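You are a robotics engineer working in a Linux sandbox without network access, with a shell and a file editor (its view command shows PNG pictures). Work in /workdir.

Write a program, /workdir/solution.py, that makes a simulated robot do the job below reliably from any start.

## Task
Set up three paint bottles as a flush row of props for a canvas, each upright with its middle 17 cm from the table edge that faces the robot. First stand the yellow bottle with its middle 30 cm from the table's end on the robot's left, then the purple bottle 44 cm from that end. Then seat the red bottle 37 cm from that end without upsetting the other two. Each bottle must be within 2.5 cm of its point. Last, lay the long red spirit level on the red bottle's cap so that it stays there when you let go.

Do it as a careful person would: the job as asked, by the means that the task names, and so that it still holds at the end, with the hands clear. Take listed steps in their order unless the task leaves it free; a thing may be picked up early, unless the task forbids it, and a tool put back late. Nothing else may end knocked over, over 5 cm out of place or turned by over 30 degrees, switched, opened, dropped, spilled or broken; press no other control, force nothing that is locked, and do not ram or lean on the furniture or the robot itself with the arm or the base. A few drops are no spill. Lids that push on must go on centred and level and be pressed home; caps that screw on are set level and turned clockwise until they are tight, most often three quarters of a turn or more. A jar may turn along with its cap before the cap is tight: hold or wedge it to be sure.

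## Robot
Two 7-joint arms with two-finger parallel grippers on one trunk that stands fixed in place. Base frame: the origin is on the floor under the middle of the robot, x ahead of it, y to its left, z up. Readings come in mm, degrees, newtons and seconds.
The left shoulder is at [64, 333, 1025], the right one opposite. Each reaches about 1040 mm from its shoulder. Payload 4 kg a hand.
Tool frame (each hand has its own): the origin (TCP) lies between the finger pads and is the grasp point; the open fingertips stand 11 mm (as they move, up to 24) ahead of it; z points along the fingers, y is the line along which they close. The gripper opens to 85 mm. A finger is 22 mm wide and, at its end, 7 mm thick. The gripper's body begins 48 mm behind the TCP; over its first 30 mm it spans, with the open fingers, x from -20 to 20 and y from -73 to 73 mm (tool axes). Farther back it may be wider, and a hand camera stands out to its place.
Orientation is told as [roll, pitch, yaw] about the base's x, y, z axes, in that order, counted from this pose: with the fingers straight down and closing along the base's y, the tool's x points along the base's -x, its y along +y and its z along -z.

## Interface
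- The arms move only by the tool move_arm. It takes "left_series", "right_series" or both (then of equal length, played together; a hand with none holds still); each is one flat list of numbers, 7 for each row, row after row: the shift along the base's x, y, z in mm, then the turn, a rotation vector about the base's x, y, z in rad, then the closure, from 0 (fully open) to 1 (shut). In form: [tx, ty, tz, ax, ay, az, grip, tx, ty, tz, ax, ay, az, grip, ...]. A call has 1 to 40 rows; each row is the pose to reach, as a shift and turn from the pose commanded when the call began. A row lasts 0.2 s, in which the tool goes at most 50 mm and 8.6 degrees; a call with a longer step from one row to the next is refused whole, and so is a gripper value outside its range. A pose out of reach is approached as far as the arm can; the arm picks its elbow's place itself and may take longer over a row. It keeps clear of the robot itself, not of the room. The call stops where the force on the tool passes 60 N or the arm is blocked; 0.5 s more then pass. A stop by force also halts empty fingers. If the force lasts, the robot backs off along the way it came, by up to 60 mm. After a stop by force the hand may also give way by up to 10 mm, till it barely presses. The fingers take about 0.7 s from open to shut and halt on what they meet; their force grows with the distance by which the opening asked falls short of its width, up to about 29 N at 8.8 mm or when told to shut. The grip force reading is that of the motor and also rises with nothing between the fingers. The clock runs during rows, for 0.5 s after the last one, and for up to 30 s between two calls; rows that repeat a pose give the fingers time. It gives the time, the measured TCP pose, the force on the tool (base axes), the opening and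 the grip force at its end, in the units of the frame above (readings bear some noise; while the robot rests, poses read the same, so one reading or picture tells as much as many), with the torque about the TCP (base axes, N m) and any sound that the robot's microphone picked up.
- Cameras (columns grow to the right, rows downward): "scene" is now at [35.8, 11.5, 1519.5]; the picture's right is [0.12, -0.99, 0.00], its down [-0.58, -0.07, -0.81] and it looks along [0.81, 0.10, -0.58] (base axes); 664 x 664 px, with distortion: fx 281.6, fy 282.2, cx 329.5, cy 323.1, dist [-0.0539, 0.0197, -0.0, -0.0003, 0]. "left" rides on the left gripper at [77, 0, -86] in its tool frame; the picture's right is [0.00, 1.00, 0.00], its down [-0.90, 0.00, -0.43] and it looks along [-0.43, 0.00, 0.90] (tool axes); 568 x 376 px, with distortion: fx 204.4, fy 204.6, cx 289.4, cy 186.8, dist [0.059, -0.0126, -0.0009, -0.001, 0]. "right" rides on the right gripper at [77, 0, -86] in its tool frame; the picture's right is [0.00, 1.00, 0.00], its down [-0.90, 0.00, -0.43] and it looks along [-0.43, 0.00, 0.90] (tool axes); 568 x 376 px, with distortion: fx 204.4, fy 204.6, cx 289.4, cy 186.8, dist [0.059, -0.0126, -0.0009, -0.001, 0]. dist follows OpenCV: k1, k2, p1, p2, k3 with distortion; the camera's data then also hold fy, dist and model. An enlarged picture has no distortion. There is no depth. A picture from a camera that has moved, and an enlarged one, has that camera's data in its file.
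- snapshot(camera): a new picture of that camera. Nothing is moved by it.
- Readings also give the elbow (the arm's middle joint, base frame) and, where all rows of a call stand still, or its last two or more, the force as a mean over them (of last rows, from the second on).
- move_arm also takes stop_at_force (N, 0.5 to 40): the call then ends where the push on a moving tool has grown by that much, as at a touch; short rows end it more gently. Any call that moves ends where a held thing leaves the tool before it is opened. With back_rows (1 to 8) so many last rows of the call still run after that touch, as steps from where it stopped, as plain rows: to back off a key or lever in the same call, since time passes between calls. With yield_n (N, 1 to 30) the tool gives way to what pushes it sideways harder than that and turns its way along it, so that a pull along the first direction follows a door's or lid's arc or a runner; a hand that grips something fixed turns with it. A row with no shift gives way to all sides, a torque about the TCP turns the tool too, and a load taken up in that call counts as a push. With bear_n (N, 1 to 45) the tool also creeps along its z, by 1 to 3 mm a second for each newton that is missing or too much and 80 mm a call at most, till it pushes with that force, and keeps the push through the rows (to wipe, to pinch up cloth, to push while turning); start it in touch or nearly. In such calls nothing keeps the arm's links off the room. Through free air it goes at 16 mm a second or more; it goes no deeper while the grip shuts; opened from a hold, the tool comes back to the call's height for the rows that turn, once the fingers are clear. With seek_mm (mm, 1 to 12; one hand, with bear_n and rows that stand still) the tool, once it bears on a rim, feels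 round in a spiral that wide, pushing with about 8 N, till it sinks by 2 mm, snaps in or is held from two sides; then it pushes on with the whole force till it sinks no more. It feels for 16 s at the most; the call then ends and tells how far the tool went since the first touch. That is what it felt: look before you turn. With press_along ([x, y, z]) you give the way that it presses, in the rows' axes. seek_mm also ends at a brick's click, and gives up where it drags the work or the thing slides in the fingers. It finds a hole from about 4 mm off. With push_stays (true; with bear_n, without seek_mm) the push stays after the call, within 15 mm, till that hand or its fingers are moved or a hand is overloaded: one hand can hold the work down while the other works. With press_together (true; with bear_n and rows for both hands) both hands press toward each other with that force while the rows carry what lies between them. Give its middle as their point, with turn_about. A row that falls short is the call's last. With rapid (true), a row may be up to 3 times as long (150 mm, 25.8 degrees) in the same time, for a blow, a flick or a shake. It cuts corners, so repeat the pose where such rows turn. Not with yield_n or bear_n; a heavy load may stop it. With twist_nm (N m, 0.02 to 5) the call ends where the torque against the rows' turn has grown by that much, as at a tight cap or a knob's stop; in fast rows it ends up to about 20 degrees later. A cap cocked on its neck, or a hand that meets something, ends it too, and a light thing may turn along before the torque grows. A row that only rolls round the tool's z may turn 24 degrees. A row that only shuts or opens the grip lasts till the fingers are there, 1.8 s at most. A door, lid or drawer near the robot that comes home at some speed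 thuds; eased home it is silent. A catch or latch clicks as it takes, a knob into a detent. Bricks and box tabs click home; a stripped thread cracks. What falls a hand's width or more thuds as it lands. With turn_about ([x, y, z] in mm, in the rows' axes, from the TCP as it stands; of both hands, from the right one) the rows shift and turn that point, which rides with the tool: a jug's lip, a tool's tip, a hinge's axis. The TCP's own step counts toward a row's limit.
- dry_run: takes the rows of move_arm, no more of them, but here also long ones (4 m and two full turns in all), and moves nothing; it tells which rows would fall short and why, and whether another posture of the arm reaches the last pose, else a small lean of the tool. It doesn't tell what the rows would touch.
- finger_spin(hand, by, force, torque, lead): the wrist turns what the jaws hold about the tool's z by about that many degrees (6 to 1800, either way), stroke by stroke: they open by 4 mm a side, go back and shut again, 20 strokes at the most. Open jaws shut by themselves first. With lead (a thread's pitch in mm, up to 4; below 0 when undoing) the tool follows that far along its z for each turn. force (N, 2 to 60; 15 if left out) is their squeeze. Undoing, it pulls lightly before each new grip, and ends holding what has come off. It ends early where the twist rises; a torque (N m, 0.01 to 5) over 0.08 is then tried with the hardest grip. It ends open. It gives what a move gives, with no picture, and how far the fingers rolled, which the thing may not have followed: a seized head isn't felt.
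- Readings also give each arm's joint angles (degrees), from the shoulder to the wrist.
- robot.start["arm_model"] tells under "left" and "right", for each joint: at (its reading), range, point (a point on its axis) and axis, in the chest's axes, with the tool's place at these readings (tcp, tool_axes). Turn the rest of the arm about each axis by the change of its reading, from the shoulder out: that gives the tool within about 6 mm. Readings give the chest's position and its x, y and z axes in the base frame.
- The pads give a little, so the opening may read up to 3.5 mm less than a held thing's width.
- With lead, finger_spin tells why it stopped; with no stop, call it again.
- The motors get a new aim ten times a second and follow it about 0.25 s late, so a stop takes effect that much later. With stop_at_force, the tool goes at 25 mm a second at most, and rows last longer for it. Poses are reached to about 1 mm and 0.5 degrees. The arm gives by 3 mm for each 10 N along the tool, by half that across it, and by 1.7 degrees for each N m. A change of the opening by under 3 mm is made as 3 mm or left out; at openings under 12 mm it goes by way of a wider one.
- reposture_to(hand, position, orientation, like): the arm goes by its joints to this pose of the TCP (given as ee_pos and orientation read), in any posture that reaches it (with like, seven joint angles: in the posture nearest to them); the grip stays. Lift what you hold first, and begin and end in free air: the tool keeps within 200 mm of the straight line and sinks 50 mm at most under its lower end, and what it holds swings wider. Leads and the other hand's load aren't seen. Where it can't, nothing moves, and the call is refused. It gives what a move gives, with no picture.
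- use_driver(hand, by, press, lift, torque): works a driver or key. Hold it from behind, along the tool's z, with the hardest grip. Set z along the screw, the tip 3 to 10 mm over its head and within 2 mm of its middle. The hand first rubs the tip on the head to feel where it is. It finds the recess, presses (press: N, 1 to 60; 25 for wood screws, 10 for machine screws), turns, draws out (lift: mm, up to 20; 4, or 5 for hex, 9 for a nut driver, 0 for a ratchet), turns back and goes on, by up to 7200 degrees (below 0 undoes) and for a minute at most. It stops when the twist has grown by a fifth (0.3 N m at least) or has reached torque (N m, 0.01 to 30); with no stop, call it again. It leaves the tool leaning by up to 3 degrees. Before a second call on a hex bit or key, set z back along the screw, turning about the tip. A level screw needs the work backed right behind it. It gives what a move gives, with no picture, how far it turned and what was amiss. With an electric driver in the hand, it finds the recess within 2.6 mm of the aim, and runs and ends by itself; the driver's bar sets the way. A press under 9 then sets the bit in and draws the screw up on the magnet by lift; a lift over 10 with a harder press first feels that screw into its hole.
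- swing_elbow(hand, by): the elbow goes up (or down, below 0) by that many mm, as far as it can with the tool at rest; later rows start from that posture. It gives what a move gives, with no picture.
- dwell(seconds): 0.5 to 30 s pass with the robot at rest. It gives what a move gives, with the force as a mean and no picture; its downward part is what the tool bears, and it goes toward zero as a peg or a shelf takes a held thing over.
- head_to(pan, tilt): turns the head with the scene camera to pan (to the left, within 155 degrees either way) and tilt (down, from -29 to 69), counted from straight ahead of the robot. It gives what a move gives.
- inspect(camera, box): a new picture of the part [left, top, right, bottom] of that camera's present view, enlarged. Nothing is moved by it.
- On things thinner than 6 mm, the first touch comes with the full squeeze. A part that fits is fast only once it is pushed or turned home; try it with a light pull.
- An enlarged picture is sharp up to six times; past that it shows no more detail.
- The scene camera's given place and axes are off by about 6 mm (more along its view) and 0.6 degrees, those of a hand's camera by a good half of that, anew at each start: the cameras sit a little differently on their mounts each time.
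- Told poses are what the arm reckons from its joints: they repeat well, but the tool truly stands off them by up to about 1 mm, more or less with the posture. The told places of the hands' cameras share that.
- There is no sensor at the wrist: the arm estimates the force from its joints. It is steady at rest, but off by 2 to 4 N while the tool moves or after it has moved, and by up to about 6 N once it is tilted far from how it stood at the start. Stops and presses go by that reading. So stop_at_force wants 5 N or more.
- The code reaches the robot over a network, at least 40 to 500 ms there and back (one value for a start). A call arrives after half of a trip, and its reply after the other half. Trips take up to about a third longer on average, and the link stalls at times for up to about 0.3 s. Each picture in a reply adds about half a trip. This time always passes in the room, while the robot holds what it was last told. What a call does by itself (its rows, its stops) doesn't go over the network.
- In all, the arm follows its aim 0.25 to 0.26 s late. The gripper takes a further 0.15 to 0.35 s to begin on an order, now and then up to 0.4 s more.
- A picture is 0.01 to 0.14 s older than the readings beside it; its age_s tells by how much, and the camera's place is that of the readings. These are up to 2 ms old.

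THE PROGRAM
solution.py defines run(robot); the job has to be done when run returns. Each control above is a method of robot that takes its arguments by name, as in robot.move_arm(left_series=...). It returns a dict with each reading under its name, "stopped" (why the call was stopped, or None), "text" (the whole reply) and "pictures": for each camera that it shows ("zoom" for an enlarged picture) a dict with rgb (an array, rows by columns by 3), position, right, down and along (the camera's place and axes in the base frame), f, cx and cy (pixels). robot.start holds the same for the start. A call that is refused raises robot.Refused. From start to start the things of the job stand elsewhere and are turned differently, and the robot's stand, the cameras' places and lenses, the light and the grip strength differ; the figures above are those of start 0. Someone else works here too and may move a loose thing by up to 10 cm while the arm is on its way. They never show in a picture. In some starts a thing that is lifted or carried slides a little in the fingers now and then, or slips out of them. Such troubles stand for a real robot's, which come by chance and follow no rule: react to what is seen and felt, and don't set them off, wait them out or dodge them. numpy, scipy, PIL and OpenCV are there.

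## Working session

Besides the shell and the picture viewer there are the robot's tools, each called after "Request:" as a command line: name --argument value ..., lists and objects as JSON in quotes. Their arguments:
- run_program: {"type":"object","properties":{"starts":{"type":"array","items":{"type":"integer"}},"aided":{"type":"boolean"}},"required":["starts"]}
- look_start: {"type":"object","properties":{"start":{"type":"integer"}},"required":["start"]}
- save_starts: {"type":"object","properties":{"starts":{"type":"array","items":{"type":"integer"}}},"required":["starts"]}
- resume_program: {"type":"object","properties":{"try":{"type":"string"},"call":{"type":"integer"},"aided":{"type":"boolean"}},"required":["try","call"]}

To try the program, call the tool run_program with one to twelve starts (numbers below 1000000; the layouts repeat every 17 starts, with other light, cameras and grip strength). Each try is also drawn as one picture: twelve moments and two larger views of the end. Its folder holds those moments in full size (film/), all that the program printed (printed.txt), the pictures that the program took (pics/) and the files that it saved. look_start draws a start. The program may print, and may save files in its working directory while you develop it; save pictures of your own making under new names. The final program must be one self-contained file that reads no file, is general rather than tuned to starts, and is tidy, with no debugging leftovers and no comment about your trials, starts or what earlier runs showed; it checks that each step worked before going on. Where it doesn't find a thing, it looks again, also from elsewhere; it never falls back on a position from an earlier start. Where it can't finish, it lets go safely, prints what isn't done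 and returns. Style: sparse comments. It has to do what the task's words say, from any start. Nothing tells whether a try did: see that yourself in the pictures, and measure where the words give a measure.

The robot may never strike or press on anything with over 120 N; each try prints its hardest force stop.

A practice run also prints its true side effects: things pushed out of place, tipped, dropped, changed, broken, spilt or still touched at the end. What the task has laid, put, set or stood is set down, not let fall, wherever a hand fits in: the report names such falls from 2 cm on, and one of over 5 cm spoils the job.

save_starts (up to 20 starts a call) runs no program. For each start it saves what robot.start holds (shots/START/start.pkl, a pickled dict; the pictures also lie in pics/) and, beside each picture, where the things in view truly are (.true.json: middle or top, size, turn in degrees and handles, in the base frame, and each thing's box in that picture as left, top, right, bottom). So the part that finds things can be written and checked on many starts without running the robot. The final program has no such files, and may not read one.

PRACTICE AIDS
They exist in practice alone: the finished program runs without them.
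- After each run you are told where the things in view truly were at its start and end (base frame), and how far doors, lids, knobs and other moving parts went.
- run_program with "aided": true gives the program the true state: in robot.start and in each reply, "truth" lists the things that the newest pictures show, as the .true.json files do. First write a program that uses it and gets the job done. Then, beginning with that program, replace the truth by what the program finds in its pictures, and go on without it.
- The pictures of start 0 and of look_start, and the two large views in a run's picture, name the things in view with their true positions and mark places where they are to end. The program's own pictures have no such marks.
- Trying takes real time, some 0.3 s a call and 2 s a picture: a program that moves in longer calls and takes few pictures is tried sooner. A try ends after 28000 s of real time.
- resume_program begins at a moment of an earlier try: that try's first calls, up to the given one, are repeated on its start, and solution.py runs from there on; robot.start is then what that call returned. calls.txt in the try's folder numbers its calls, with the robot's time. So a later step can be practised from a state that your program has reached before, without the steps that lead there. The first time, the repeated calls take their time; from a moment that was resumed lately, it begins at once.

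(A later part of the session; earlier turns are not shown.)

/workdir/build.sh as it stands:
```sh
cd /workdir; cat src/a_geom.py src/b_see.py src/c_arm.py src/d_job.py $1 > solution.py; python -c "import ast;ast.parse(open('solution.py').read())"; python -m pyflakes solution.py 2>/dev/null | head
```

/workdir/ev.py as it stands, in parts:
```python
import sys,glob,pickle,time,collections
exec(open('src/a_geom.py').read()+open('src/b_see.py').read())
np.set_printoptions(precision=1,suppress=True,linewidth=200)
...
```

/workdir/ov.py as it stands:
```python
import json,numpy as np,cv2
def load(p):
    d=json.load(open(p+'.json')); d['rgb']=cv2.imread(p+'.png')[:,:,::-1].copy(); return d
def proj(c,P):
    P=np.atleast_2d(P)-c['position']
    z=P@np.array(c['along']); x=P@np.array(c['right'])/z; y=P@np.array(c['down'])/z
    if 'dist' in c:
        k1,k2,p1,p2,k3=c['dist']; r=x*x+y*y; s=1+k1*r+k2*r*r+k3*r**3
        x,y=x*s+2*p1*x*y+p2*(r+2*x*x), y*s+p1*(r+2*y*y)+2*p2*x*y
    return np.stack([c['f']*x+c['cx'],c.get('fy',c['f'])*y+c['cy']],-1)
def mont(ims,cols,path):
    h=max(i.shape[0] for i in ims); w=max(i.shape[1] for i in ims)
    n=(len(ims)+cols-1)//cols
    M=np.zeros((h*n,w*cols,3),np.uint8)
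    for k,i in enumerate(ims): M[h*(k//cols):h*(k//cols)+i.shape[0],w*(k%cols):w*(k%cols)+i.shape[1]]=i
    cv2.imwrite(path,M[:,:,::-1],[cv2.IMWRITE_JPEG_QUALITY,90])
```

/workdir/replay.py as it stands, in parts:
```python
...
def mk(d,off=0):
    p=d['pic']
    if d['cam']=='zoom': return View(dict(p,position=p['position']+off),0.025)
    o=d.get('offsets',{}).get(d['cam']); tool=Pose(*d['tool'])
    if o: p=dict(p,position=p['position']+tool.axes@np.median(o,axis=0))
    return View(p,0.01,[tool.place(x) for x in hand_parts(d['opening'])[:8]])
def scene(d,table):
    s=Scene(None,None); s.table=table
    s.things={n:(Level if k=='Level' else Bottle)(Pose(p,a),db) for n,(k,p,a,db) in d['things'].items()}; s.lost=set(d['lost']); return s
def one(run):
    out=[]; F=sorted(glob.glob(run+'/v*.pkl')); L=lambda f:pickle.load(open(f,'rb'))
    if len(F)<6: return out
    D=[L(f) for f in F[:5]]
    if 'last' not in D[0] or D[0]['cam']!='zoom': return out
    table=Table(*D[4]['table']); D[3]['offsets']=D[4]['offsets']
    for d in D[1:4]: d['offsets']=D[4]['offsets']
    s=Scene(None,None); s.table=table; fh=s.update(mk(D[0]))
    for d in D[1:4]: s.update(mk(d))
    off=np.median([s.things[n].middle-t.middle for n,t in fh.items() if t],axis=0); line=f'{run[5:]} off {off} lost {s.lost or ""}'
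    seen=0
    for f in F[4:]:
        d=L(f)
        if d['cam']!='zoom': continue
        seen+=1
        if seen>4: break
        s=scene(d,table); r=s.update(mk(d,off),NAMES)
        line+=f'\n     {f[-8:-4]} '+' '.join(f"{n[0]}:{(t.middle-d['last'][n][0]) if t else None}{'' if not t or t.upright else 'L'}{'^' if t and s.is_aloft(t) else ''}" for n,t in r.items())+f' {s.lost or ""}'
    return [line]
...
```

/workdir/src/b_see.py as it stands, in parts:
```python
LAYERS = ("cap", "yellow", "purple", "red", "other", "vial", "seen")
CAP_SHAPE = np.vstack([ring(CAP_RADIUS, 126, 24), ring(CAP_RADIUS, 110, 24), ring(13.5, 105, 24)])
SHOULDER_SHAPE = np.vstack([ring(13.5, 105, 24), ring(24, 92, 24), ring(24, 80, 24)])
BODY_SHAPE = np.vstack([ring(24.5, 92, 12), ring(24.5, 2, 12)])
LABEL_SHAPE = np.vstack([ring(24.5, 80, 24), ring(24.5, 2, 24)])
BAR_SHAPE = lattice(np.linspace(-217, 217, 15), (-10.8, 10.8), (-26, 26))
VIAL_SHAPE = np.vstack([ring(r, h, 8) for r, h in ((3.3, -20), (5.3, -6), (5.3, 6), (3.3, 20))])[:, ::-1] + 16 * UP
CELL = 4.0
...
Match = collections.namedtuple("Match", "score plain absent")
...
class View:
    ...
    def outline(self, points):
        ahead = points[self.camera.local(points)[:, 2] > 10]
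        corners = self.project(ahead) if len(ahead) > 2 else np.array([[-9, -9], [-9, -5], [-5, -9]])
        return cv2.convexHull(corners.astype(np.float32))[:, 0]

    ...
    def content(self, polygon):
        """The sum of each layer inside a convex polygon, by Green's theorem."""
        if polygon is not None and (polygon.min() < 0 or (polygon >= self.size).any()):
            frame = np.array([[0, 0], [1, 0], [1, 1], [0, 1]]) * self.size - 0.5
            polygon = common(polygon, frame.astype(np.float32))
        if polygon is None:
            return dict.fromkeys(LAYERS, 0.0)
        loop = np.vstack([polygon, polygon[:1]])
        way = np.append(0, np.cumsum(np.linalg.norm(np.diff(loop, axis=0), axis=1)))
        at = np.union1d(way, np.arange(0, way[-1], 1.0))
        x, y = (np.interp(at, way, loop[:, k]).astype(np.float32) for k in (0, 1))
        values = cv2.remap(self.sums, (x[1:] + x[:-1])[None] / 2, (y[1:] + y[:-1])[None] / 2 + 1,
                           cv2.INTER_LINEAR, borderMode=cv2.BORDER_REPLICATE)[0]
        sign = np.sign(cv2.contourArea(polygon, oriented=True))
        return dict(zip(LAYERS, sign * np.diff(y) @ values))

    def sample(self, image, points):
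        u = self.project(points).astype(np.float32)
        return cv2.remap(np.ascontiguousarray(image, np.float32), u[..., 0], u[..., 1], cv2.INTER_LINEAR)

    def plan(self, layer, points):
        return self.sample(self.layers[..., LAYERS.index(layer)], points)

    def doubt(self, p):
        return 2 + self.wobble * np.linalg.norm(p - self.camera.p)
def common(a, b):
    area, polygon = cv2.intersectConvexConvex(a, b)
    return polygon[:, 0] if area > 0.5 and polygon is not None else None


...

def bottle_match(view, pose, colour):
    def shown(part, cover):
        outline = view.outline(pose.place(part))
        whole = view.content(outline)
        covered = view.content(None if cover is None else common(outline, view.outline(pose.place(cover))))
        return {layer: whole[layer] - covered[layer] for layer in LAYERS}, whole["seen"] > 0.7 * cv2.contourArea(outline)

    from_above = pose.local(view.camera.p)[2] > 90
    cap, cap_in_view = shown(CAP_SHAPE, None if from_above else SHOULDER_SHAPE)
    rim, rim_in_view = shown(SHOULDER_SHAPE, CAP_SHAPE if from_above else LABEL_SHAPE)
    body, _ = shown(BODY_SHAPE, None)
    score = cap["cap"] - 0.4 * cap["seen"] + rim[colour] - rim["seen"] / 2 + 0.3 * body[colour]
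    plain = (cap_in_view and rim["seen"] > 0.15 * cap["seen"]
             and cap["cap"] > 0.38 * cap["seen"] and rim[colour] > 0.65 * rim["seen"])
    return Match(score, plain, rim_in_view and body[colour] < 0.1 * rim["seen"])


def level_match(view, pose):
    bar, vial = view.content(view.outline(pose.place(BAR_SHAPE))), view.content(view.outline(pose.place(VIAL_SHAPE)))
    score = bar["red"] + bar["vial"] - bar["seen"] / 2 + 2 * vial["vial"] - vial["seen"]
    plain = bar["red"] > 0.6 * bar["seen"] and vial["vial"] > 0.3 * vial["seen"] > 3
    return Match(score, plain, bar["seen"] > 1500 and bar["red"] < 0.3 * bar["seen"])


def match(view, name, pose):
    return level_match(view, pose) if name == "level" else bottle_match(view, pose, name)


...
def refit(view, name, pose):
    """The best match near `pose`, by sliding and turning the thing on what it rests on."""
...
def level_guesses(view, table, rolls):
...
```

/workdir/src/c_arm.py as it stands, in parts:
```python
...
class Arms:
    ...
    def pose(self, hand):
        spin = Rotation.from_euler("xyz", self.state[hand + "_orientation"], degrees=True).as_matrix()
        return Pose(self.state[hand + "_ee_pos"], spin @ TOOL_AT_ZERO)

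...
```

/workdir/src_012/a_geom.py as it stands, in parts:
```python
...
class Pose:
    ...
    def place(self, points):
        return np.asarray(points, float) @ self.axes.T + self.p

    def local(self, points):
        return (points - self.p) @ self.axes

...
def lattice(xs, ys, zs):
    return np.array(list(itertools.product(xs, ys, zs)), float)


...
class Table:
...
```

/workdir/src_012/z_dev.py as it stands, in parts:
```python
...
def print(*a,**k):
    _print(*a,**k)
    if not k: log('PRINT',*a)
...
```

```bash
cd /workdir; sed -i "s/d\['last'\]\[n\]\[0\]/d['last'].get(n,[0])[0]/" replay.py; OMP_NUM_THREADS=1 python replay.py 'runs/012*' 'runs/011*' 'runs/009*'
```

```text
009_start17 off [-7.  7.  0.] lost 
     v101 l:[896.  65. 926.] y:[700. 127. 962.] p:[698. -21. 962.] r:None 
009_start18 off [ 3. -5.  0.] lost 
     v100 l:[893.  70. 926.] y:[696. 122. 962.] p:[698. -22. 962.] r:None 
009_start19 off [ 2. -3.  0.] lost 
     v069 l:[556.   0. 926.] y:[702.  79. 962.] p:[701. -69. 962.] r:[860.  30. 962.] 
     v118 l:[899.   8. 926.] y:[702.  79. 962.] p:[701. -69. 962.] r:None 
009_start20 off [ 6. -1.  0.] lost 
     v100 l:[897.   2. 926.] y:[698.  76. 962.] p:[700. -70. 962.] r:None 
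009_start21 off [6. 0. 0.] lost 
     v053 l:[763. 143. 926.] y:[699.  75. 962.] p:[ 681. -178.  962.] r:[866.   6. 962.] 
     v117 l:[763. 142. 926.] y:[699.  75. 962.] p:[698. -71. 962.] r:[698.   2. 962.] 
     v143 l:[890.   4. 926.] y:[699.  74. 962.] p:[699. -71. 962.] r:[782.   1. 924.]L 
009_start22 off [ 9. -1.  0.] lost 
     v100 l:[825.  70. 926.] y:[647. 128. 962.] p:[646. -20. 962.] r:None 
009_start23 off [-15.  -2.   0.] lost 
     v103 l:[761.  67. 926.] y:[593. 126. 962.] p:[593. -23. 962.] r:None 
009_start24 off [ 4. -6.  0.] lost 
     v097 l:[826.  71. 926.] y:[648. 128. 962.] p:[648. -19. 962.] r:None 
009_start25 off [8. 8. 0.] lost 
     v101 l:[892.  -4. 926.] y:[699.  76. 962.] p:[701. -71. 962.] r:None 
009_start26 off [5. 2. 0.] lost 
     v097 l:[895.   8. 926.] y:[699.  79. 962.] p:[698. -68. 962.] r:None 
009_start28 off [16. -1.  0.] lost 
     v074 l:[ 562. -204.  926.] y:[651.  25. 962.] p:[ 652. -121.  962.] r:[886. -46. 962.] 
     v092 l:[ 562. -204.  926.] y:[651.  25. 962.] p:[ 652. -121.  962.] r:[885. -47. 962.] 
     v112 l:[ 562. -204.  926.] y:[650.  24. 962.] p:[ 652. -121.  962.] r:[785. -49. 962.] 
     v156 l:[ 563. -204.  926.] y:[649.  24. 962.] p:[ 652. -121.  962.] r:[654. -49. 962.] 
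009_start29 off [ 0. 16.  0.] lost 
     v098 l:[ 721.  -49. 1051.]^ y:[699.  27. 962.] p:[ 696. -123.  962.] r:None 
011_start11 off [ 7. -4.  0.] lost 
     v101 l:[830. -55. 926.] y:[650.  33. 962.] p:[ 653. -119.  962.] r:None 
011_start12 off [ 7. -3.  0.] lost 
     v097 l:[897. -67. 926.] y:[700.  22. 962.] p:[ 699. -125.  962.] r:None 
011_start19 off [ 2. -3.  0.] lost 
     v032 l:[556.   0. 926.] y:[663. 221. 962.] p:[ 625. -240.  962.] r:[863.  26. 962.] 
     v055 l:[556.   0. 926.] y:[661. 221. 962.] p:[ 625. -240.  962.] r:[863.  26. 962.] 
     v078 l:[556.   0. 926.] y:[657. 222. 962.] p:[ 625. -240.  962.] r:[863.  26. 962.] 
     v169 l:[900.   9. 926.] y:[702.  80. 962.] p:[702. -71. 962.] r:None 
011_start21 off [6. 1. 0.] lost 
     v103 l:[894.   5. 926.] y:[700.  78. 962.] p:[700. -72. 962.] r:None 
011_start22 off [10. -1.  0.] lost 
     v098 l:[824.  69. 926.] y:[648. 131. 962.] p:[646. -22. 962.] r:None 
011_start26 off [5. 2. 0.] lost 
     v105 l:[892.   9. 926.] y:[699.  81. 962.] p:[698. -69. 962.] r:None 
011_start28 off [16. -1.  0.] lost 
     v104 l:[827. -63. 926.] y:[651.  27. 962.] p:[ 652. -123.  962.] r:None 
011_start30 off [  6. -16.   0.] lost 
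     v121 l:[837.   2. 926.] y:[653.  77. 962.] p:[651. -73. 962.] r:None 
     v124 l:[837.   2. 926.] y:[653.  77. 962.] p:[651. -73. 962.] r:None 
     v127 l:[837.   2. 926.] y:[653.  77. 962.] p:[651. -73. 962.] r:None 
     v130 l:[837.   2. 926.] y:[653.  77. 962.] p:[651. -73. 962.] r:None 
011_start31 off [ 8. -6.  0.] lost 
     v081 l:[515.  87. 926.] y:[648.  75. 962.] p:[648. -76. 962.] r:[647.  -3. 962.] 
     v107 l:[ 667.   -3. 1052.]^ y:[648.  75. 962.] p:[648. -76. 962.] r:None 
011_start32 off [-2.  2.  0.] lost 
     v076 l:[489. -40. 926.] y:[600. 125. 962.] p:[598. -28. 962.] r:[744.  49. 962.] 
     v121 l:[ 619.   49. 1052.]^ y:[600. 125. 962.] p:[598. -28. 962.] r:None 
012_start21 off [ 6. -0.  0.] lost 
     v103 l:[896.   2. 926.] y:[699.  76. 962.] p:[699. -72. 962.] r:[783.  -0. 924.]L 
012_start30 off [  6. -16.   0.] lost 
     v130 l:[535. -48. 911.]L y:[653.  78. 962.] p:[ 648. -100.  962.] r:[777. 234. 924.]L 
     v132 l:[537. -51. 911.]L y:[656.  75. 962.] p:[ 651. -103.  962.] r:None {'red'}
     v134 l:[531. -45. 911.]L y:[646.  80. 962.] p:[642. -96. 962.] r:None {'red'}
     v136 l:[525. -50. 911.]L y:[656.  77. 962.] p:[ 652. -101.  962.] r:[777. 233. 924.]L 
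012_start31 off [ 8. -7.  0.] lost 
     v101 l:[824.  -4. 926.] y:[647.  73. 962.] p:[646. -77. 962.] r:None 
012_start32 off [-2.  2.  0.] lost 
     v100 l:[770.  62. 926.] y:[599. 125. 962.] p:[598. -28. 962.] r:None 
     v103 l:[770.  62. 926.] y:[599. 125. 962.] p:[598. -28. 962.] r:None 
     v106 l:[770.  62. 926.] y:[599. 125. 962.] p:[598. -28. 962.] r:None 
     v109 l:[770.  62. 926.] y:[599. 125. 962.] p:[598. -28. 962.] r:None 
012_start33 off [-6. -0.  0.] lost 
     v121 l:[836.   2. 926.] y:[648.  75. 962.] p:[648. -76. 962.] r:None 
     v124 l:[834.   2. 926.] y:[648.  75. 962.] p:[648. -76. 962.] r:None 
     v127 l:[834.   2. 926.] y:[648.  75. 962.] p:[648. -76. 962.] r:None 
     v130 l:[835.   2. 926.] y:[648.  75. 962.] p:[648. -76. 962.] r:None 
012_start35 off [5. 6. 0.] lost 
     v101 l:[898.  69. 926.] y:[699. 132. 962.] p:[703. -20. 962.] r:None 
012_start37 off [11. -1.  0.] lost 
     v101 l:[892.   3. 926.] y:[699.  75. 962.] p:[697. -69. 962.] r:None 
012_start40 off [6. 2. 0.] lost 
     v055 l:[498. 251. 926.] y:[602. 127. 962.] p:[ 647. -201.  962.] r:[863.  27. 962.] 
     v087 l:[498. 251. 926.] y:[602. 127. 962.] p:[601. -23. 962.] r:[864.  27. 962.] 
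     v096 l:[498. 251. 926.] y:[602. 127. 962.] p:[601. -22. 962.] r:[864.  27. 962.] 
     v105 l:[498. 251. 926.] y:[602. 127. 962.] p:[601. -22. 962.] r:[864.  27. 962.] 
```

```bash
cd /workdir; cat > t6.py <<'E'
from replay import *
import ov
ims=[]
for f,off in (('012_start32/v100',[-2,2,0]),('012_start33/v121',[-6,0,0]),('012_start21/v103',[6,0,0]),('011_start31/v107',[8,-6,0])):
    d=pickle.load(open(f'runs/{f}.pkl','rb')); table=Table(*d['table']); s=scene(d,table); v=mk(d,np.array(off))
    old=s.things['level'].pose; im=np.asarray(d['pic']['rgb']).copy()
    for tag,g,c in [('old',old,(0,255,0)),('fit',refit(v,'level',old),(0,0,255))]+[('tab',refit(v,'level',g),(255,255,0)) for g in level_guesses(v,table,(0,))]:
        bar,vial=v.content(v.outline(g.place(BAR_SHAPE))),v.content(v.outline(g.place(VIAL_SHAPE)))
        print(f,tag,g.p,level_match(v,g),'bar',round(bar['red']),round(bar['seen']),'vial',round(vial['vial']),round(vial['seen']))
        if tag=='old':
            o=v.outline(g.place(BAR_SHAPE)); c0=o.mean(0).astype(int)
    k=3; x0,y0=c0[0]-50,int(o[:,1].min())-20; crop=cv2.resize(im[y0:y0+250,x0:x0+100],None,fx=k,fy=k,interpolation=cv2.INTER_CUBIC)
    for S in (BAR_SHAPE,VIAL_SHAPE): cv2.polylines(crop,[((v.outline(old.place(S))-[x0,y0]+.5)*k).astype(np.int32)],True,(0,255,255),1)
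    ims.append(crop)
ov.mont(ims,4,'v/a.jpg')
E
python t6.py
```

```text
012_start32/v100 old [ 602.   49. 1052.] Match(score=np.float64(664.9188519904658), plain=np.True_, absent=np.False_) bar 2947 4749 vial 69 132
012_start32/v100 fit [ 620.   48. 1052.] Match(score=np.float64(835.4735069677295), plain=np.True_, absent=np.False_) bar 2954 4431 vial 67 126
012_start32/v100 tab [770.  62. 926.] Match(score=np.float64(904.8239217069154), plain=np.True_, absent=np.False_) bar 2136 2709 vial 56 77
012_start33/v121 old [ 653.    3. 1052.] Match(score=np.float64(470.0206851214389), plain=np.True_, absent=np.False_) bar 2091 3387 vial 59 114
012_start33/v121 fit [ 671.    2. 1052.] Match(score=np.float64(580.9160089797003), plain=np.True_, absent=np.False_) bar 2126 3224 vial 53 108
012_start33/v121 tab [836.   2. 926.] Match(score=np.float64(630.7050446740019), plain=np.True_, absent=np.False_) bar 1486 1915 vial 50 66
012_start21/v103 old [ 703.    1. 1052.] Match(score=np.float64(333.93115495806387), plain=np.False_, absent=np.False_) bar 2481 4427 vial 55 106
012_start21/v103 fit [ 723.   -2. 1053.] Match(score=np.float64(428.937408947967), plain=np.False_, absent=np.False_) bar 2489 4211 vial 42 101
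012_start21/v103 tab [896.   2. 926.] Match(score=np.float64(686.0320890984734), plain=np.True_, absent=np.False_) bar 1899 2588 vial 40 61
011_start31/v107 old [ 649.    0. 1052.] Match(score=np.float64(415.7644980801001), plain=np.True_, absent=np.False_) bar 2104 3476 vial 48 115
011_start31/v107 fit [ 699.   -3. 1052.] Match(score=np.float64(757.6662977516619), plain=np.False_, absent=np.False_) bar 2300 3023 vial 0 101
011_start31/v107 tab [827.  -3. 926.] Match(score=np.float64(740.2631151018163), plain=np.True_, absent=np.False_) bar 1639 2007 vial 53 70
```

View /workdir/v/a.jpg

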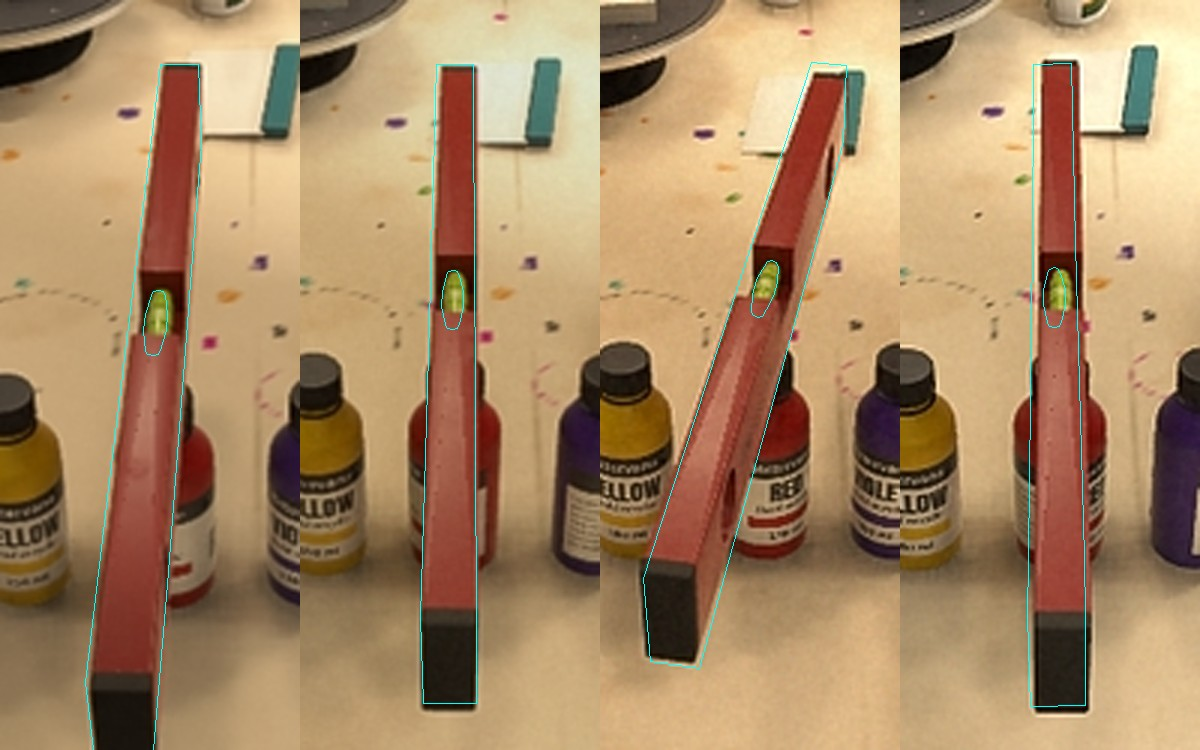

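```bash
cd /workdir; python - <<'E'
def sub(f,a,b,n=1):
    s=open(f).read(); assert s.count(a)>=1,(f,a); assert n!=1 or s.count(a)==1,(f,a,s.count(a)); open(f,'w').write(s.replace(a,b))
B,C,D='src/b_see.py','src/c_arm.py','src/d_job.py'
sub(B,'''VIAL_SHAPE =''','''END_SHAPE = lattice((217, 225), (-11, 11), (-26, 26))
VIAL_SHAPE =''')
sub(B,'''        return dict(zip(LAYERS, sign * np.diff(y) @ values))
''','''        return dict(zip(LAYERS, sign * np.diff(y) @ values))

    def shown(self, pose, shape, cover=None):
        """The content of the outline of `shape` outside that of `cover`, and whether most of it is in view."""
        outline = self.outline(pose.place(shape))
        whole = self.content(outline)
        covered = self.content(None if cover is None else common(outline, self.outline(pose.place(cover))))
        in_view = whole["seen"] > 0.7 * cv2.contourArea(outline)
        return dict({layer: whole[layer] - covered[layer] for layer in LAYERS}, in_view=in_view)
''')
s=open(B).read()
a=s.index('def bottle_match'); b=s.index('def match(')
s=s[:a]+'''def bottle_match(view, pose, colour):
    cap_in_front = pose.local(view.camera.p)[2] > 90
    cap = view.shown(pose, CAP_SHAPE, None if cap_in_front else SHOULDER_SHAPE)
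    rim = view.shown(pose, SHOULDER_SHAPE, CAP_SHAPE if cap_in_front else LABEL_SHAPE)
    body = view.shown(pose, BODY_SHAPE)
    score = cap["cap"] - 0.4 * cap["seen"] + rim[colour] - rim["seen"] / 2 + 0.3 * body[colour]
    plain = (cap["in_view"] and rim["seen"] > 0.15 * cap["seen"]
             and cap["cap"] > 0.38 * cap["seen"] and rim[colour] > 0.65 * rim["seen"])
    return Match(score, plain, rim["in_view"] and body[colour] < 0.1 * rim["seen"])


def level_match(view, pose):
    along = pose.local(view.camera.p)[0]
    near_end = np.sign(along) * END_SHAPE if abs(along) > 217 else None
    bar, vial = view.shown(pose, BAR_SHAPE, near_end), view.shown(pose, VIAL_SHAPE)
    score = bar["red"] + bar["vial"] - bar["seen"] / 2 + 2 * vial["vial"] - vial["seen"]
    if near_end is not None:
        end = view.shown(pose, near_end)
        score += (end["cap"] - end["seen"] / 2) / 2
    plain = bar["red"] > 0.6 * bar["seen"] and vial["vial"] > 0.3 * vial["seen"] > 3
    return Match(score, plain, bar["seen"] > 1500 and bar["red"] < 0.3 * bar["seen"])


'''+s[b:]
open(B,'w').write(s)
s=open('replay.py').read()
s=s.replace("d['last'].get(n,[0])[0]","d['last'][FULL[n]][0]").replace("def mk(","FULL={'yellow':'yellow paint bottle','purple':'violet paint bottle','red':'red paint bottle','level':'spirit level'}\ndef mk(")
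open('replay.py','w').write(s)
E
python t6.py;  OMP_NUM_THREADS=1 python replay.py 'runs/012*' 'runs/011*' 'runs/009*'
```

```text
012_start32/v100 old [ 602.   49. 1052.] Match(score=np.float64(1021.1106977263601), plain=np.True_, absent=np.False_) bar 2947 4749 vial 69 132
012_start32/v100 fit [ 606.   48. 1052.] Match(score=np.float64(1142.9633272465176), plain=np.True_, absent=np.False_) bar 2971 4641 vial 80 131
012_start32/v100 tab [770.  62. 926.] Match(score=np.float64(632.738706487539), plain=np.True_, absent=np.False_) bar 2136 2709 vial 56 77
012_start33/v121 old [ 653.    3. 1052.] Match(score=np.float64(815.7038136314004), plain=np.True_, absent=np.False_) bar 2091 3387 vial 59 114
012_start33/v121 fit [ 656.    2. 1052.] Match(score=np.float64(895.77920114586), plain=np.True_, absent=np.False_) bar 2128 3354 vial 65 113
012_start33/v121 tab [839.   1. 926.] Match(score=np.float64(393.42674090694845), plain=np.True_, absent=np.False_) bar 1455 1904 vial 50 66
012_start21/v103 old [ 703.    1. 1052.] Match(score=np.float64(620.9338101374647), plain=np.True_, absent=np.False_) bar 2481 4427 vial 55 106
012_start21/v103 fit [ 713.    0. 1053.] Match(score=np.float64(719.6561971261536), plain=np.True_, absent=np.False_) bar 2512 4377 vial 55 104
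012_start21/v103 tab [838.  13. 926.] Match(score=np.float64(674.108013981295), plain=np.False_, absent=np.False_) bar 1889 2900 vial 0 69
011_start31/v107 old [ 649.    0. 1052.] Match(score=np.float64(795.6741419928039), plain=np.True_, absent=np.False_) bar 2104 3476 vial 48 115
011_start31/v107 fit [ 653.   -3. 1052.] Match(score=np.float64(1102.7714548932852), plain=np.True_, absent=np.False_) bar 2310 3435 vial 67 114
011_start31/v107 tab [767.  -3. 926.] Match(score=np.float64(685.0287790829974), plain=np.False_, absent=np.False_) bar 1583 2297 vial 0 80
009_start17 off [-7.  7.  0.] lost 
     v101 l:[-0.  2.  0.]^ y:[0. 1. 1.] p:[-1.  0.  1.] r:None 
009_start18 off [ 3. -5.  0.] lost 
     v100 l:[-1.  2.  0.]^ y:[-2.  0.  1.] p:[-2.  1.  1.] r:None 
009_start19 off [ 2. -3.  0.] lost 
     v069 l:[2. 0. 0.] y:[0. 1. 1.] p:[0. 1. 1.] r:[-1.  2.  1.] 
     v118 l:[ 4.  1. -0.]^ y:[0. 1. 1.] p:[0. 1. 1.] r:None 
009_start20 off [ 6. -1.  0.] lost 
     v100 l:[ 3.  2. -0.]^ y:[-1.  0.  1.] p:[1. 2. 1.] r:None 
009_start21 off [6. 0. 0.] lost 
     v053 l:[ 2. -0.  0.] y:[-0. -0.  1.] p:[1. 3. 1.] r:[-2.  0.  1.] 
     v117 l:[1. 0. 0.] y:[-0. -0.  1.] p:[-1.  1.  1.] r:[-1.  0.  1.] 
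     v143 l:[-2.  1.  0.]^ y:[-0. -0.  1.] p:[-0.  1.  1.] r:None 
009_start22 off [ 9. -1.  0.] lost 
     v100 l:[4. 2. 0.]^ y:[-1.  2.  1.] p:[-2.  2.  1.] r:None 
009_start23 off [-15.  -2.   0.] lost 
     v103 l:[-3.  1. -0.]^ y:[-4.  1.  1.] p:[-5.  0.  1.] r:None 
009_start24 off [ 4. -6.  0.] lost 
     v097 l:[-4.  0.  0.]^ y:[-2.  1.  1.] p:[-2.  1.  1.] r:None 
009_start25 off [8. 8. 0.] lost 
     v101 l:[9. 1. 0.]^ y:[-1. -1.  1.] p:[-0.  1.  1.] r:None 
009_start26 off [5. 2. 0.] lost 
     v097 l:[7. 2. 0.]^ y:[0. 2. 1.] p:[-1.  2.  1.] r:None 
009_start28 off [16. -2.  0.] lost 
     v074 l:[5. 1. 0.] y:[ 3. -2.  1.] p:[0. 1. 1.] r:[-3. -0.  1.] 
     v092 l:[5. 1. 0.] y:[ 3. -2.  1.] p:[0. 1. 1.] r:[-4.  0.  1.] 
     v112 l:[5. 1. 0.] y:[ 3. -2.  1.] p:[0. 1. 1.] r:[-2.  0.  1.] 
     v156 l:[5. 1. 0.] y:[ 2. -2.  1.] p:[0. 1. 1.] r:[ 2. -0.  1.] 
009_start29 off [ 0. 16.  0.] lost 
     v098 l:None y:[-0.  2.  1.] p:[-0. -1.  1.] r:None 
011_start11 off [ 7. -4.  0.] lost 
     v101 l:[-2.  3.  0.]^ y:[-1.  3.  1.] p:[0. 2. 1.] r:None 
011_start12 off [ 7. -3.  0.] lost 
     v097 l:[-3. -2.  0.]^ y:[ 1. -4.  1.] p:[-2.  1.  1.] r:None 
011_start19 off [ 2. -3.  0.] lost 
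     v032 l:[2. 0. 0.] y:[1. 1. 1.] p:[2. 1. 1.] r:[1. 2. 1.] 
     v055 l:[2. 0. 0.] y:[2. 0. 1.] p:[2. 1. 1.] r:[1. 2. 1.] 
     v078 l:[2. 0. 0.] y:[1. 1. 1.] p:[2. 1. 1.] r:[1. 2. 1.] 
     v169 l:[7. 1. 0.]^ y:[1. 0. 1.] p:[0. 2. 1.] r:None 
011_start21 off [6. 1. 0.] lost 
     v103 l:[-1.  0. -0.]^ y:[-0. -1.  1.] p:[1. 1. 1.] r:None 
011_start22 off [10. -1.  0.] lost 
     v098 l:[3. 2. 0.]^ y:[-1.  2.  1.] p:[-2.  1.  1.] r:None 
011_start26 off [5. 2. 0.] lost 
     v105 l:[-1.  3.  0.]^ y:[0. 2. 1.] p:[-2.  4.  1.] r:None 
011_start28 off [16. -1.  0.] lost 
     v104 l:[17. -0.  1.]^ y:[ 2. -0.  1.] p:[1. 1. 1.] r:None 
011_start30 off [  6. -16.   0.] lost 
     v121 l:[ 8. -1.  0.]^ y:[ 2. -2.  1.] p:[ 4. -0.  1.] r:None 
     v124 l:None y:[ 2. -2.  1.] p:[ 4. -0.  1.] r:None 
     v127 l:None y:[ 2. -2.  1.] p:[ 4. -0.  1.] r:None 
     v130 l:None y:[ 2. -2.  1.] p:[ 4. -0.  1.] r:None 
011_start31 off [ 8. -6.  0.] lost 
     v081 l:[ 3. -2.  0.] y:[ 1. -3.  1.] p:[-1. -0.  1.] r:[-0. -2.  1.] 
     v107 l:[ 4. -2. -0.]^ y:[ 1. -3.  1.] p:[-1. -0.  1.] r:None 
011_start32 off [-2.  2.  0.] lost 
     v076 l:[-2. -1.  0.] y:[ 2. -1.  1.] p:[-0. -2.  1.] r:[ 1. -2.  1.] 
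     v121 l:[-1. -2.  0.]^ y:[ 2. -1.  1.] p:[-0. -2.  1.] r:None 
012_start21 off [6. 0. 0.] lost 
     v103 l:[11. -1.  1.]^ y:[-1. -1.  1.] p:[0. 0. 1.] r:None 
012_start30 off [  6. -16.   0.] lost 
     v130 l:[10. -2.  0.]L y:[ 2. -2.  1.] p:[4. 0. 1.] r:[ 4. -0.  0.]L 
     v132 l:[11. -5.  0.]L y:[ 5. -5.  1.] p:[ 7. -3.  1.] r:None {'red'}
     v134 l:[6. 1. 0.]L y:[-5.  0.  1.] p:[-2.  4.  1.] r:None {'red'}
     v136 l:[ 9. -4.  0.]L y:[ 5. -3.  1.] p:[ 8. -1.  1.] r:[ 4. -1.  0.]L 
012_start31 off [ 8. -7.  0.] lost 
     v101 l:[-1. -1.  0.]^ y:[-0. -3.  1.] p:[-2. -1.  1.] r:None 
012_start32 off [-2.  2.  0.] lost 
     v100 l:[ 5. -2.  0.]^ y:[ 1. -1.  1.] p:[ 0. -2.  1.] r:None 
     v103 l:[ 169.   12. -126.] y:[ 1. -1.  1.] p:[ 0. -2.  1.] r:None 
     v106 l:[ 169.   12. -126.] y:[ 1. -1.  1.] p:[ 0. -2.  1.] r:None 
     v109 l:[ 169.   12. -126.] y:[ 1. -1.  1.] p:[ 0. -2.  1.] r:None 
012_start33 off [-6. -0.  0.] lost 
     v121 l:[ 6. -3.  0.]^ y:[-1. -1.  1.] p:[-2. -1.  1.] r:None 
     v124 l:[ 187.   -3. -126.] y:[-1. -1.  1.] p:[-2. -1.  1.] r:None 
     v127 l:[ 187.   -3. -126.] y:[-1. -1.  1.] p:[-2. -1.  1.] r:None 
     v130 l:[ 187.   -3. -126.] y:[-1. -1.  1.] p:[-2. -1.  1.] r:None 
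012_start35 off [5. 6. 0.] lost 
     v101 l:[8. 3. 0.]^ y:[-1.  2.  1.] p:[-0.  3.  1.] r:None 
012_start37 off [11. -1.  0.] lost 
     v101 l:[ 3. -0. -0.]^ y:[-1. -1.  1.] p:[-1.  5.  1.] r:None 
012_start40 off [6. 2. 0.] lost 
     v055 l:[5. 0. 0.] y:[ 1. -1.  1.] p:[1. 3. 1.] r:[-5. -1.  1.] 
     v087 l:[5. 0. 0.] y:[ 1. -1.  1.] p:[-1.  1.  1.] r:[-4. -1.  1.] 
     v096 l:[5. 0. 0.] y:[ 1. -1.  1.] p:[-1.  2.  1.] r:[-4. -1.  1.] 
     v105 l:[5. 0. 0.] y:[ 1. -1.  1.] p:[-1.  2.  1.] r:[-4. -1.  1.] 
```

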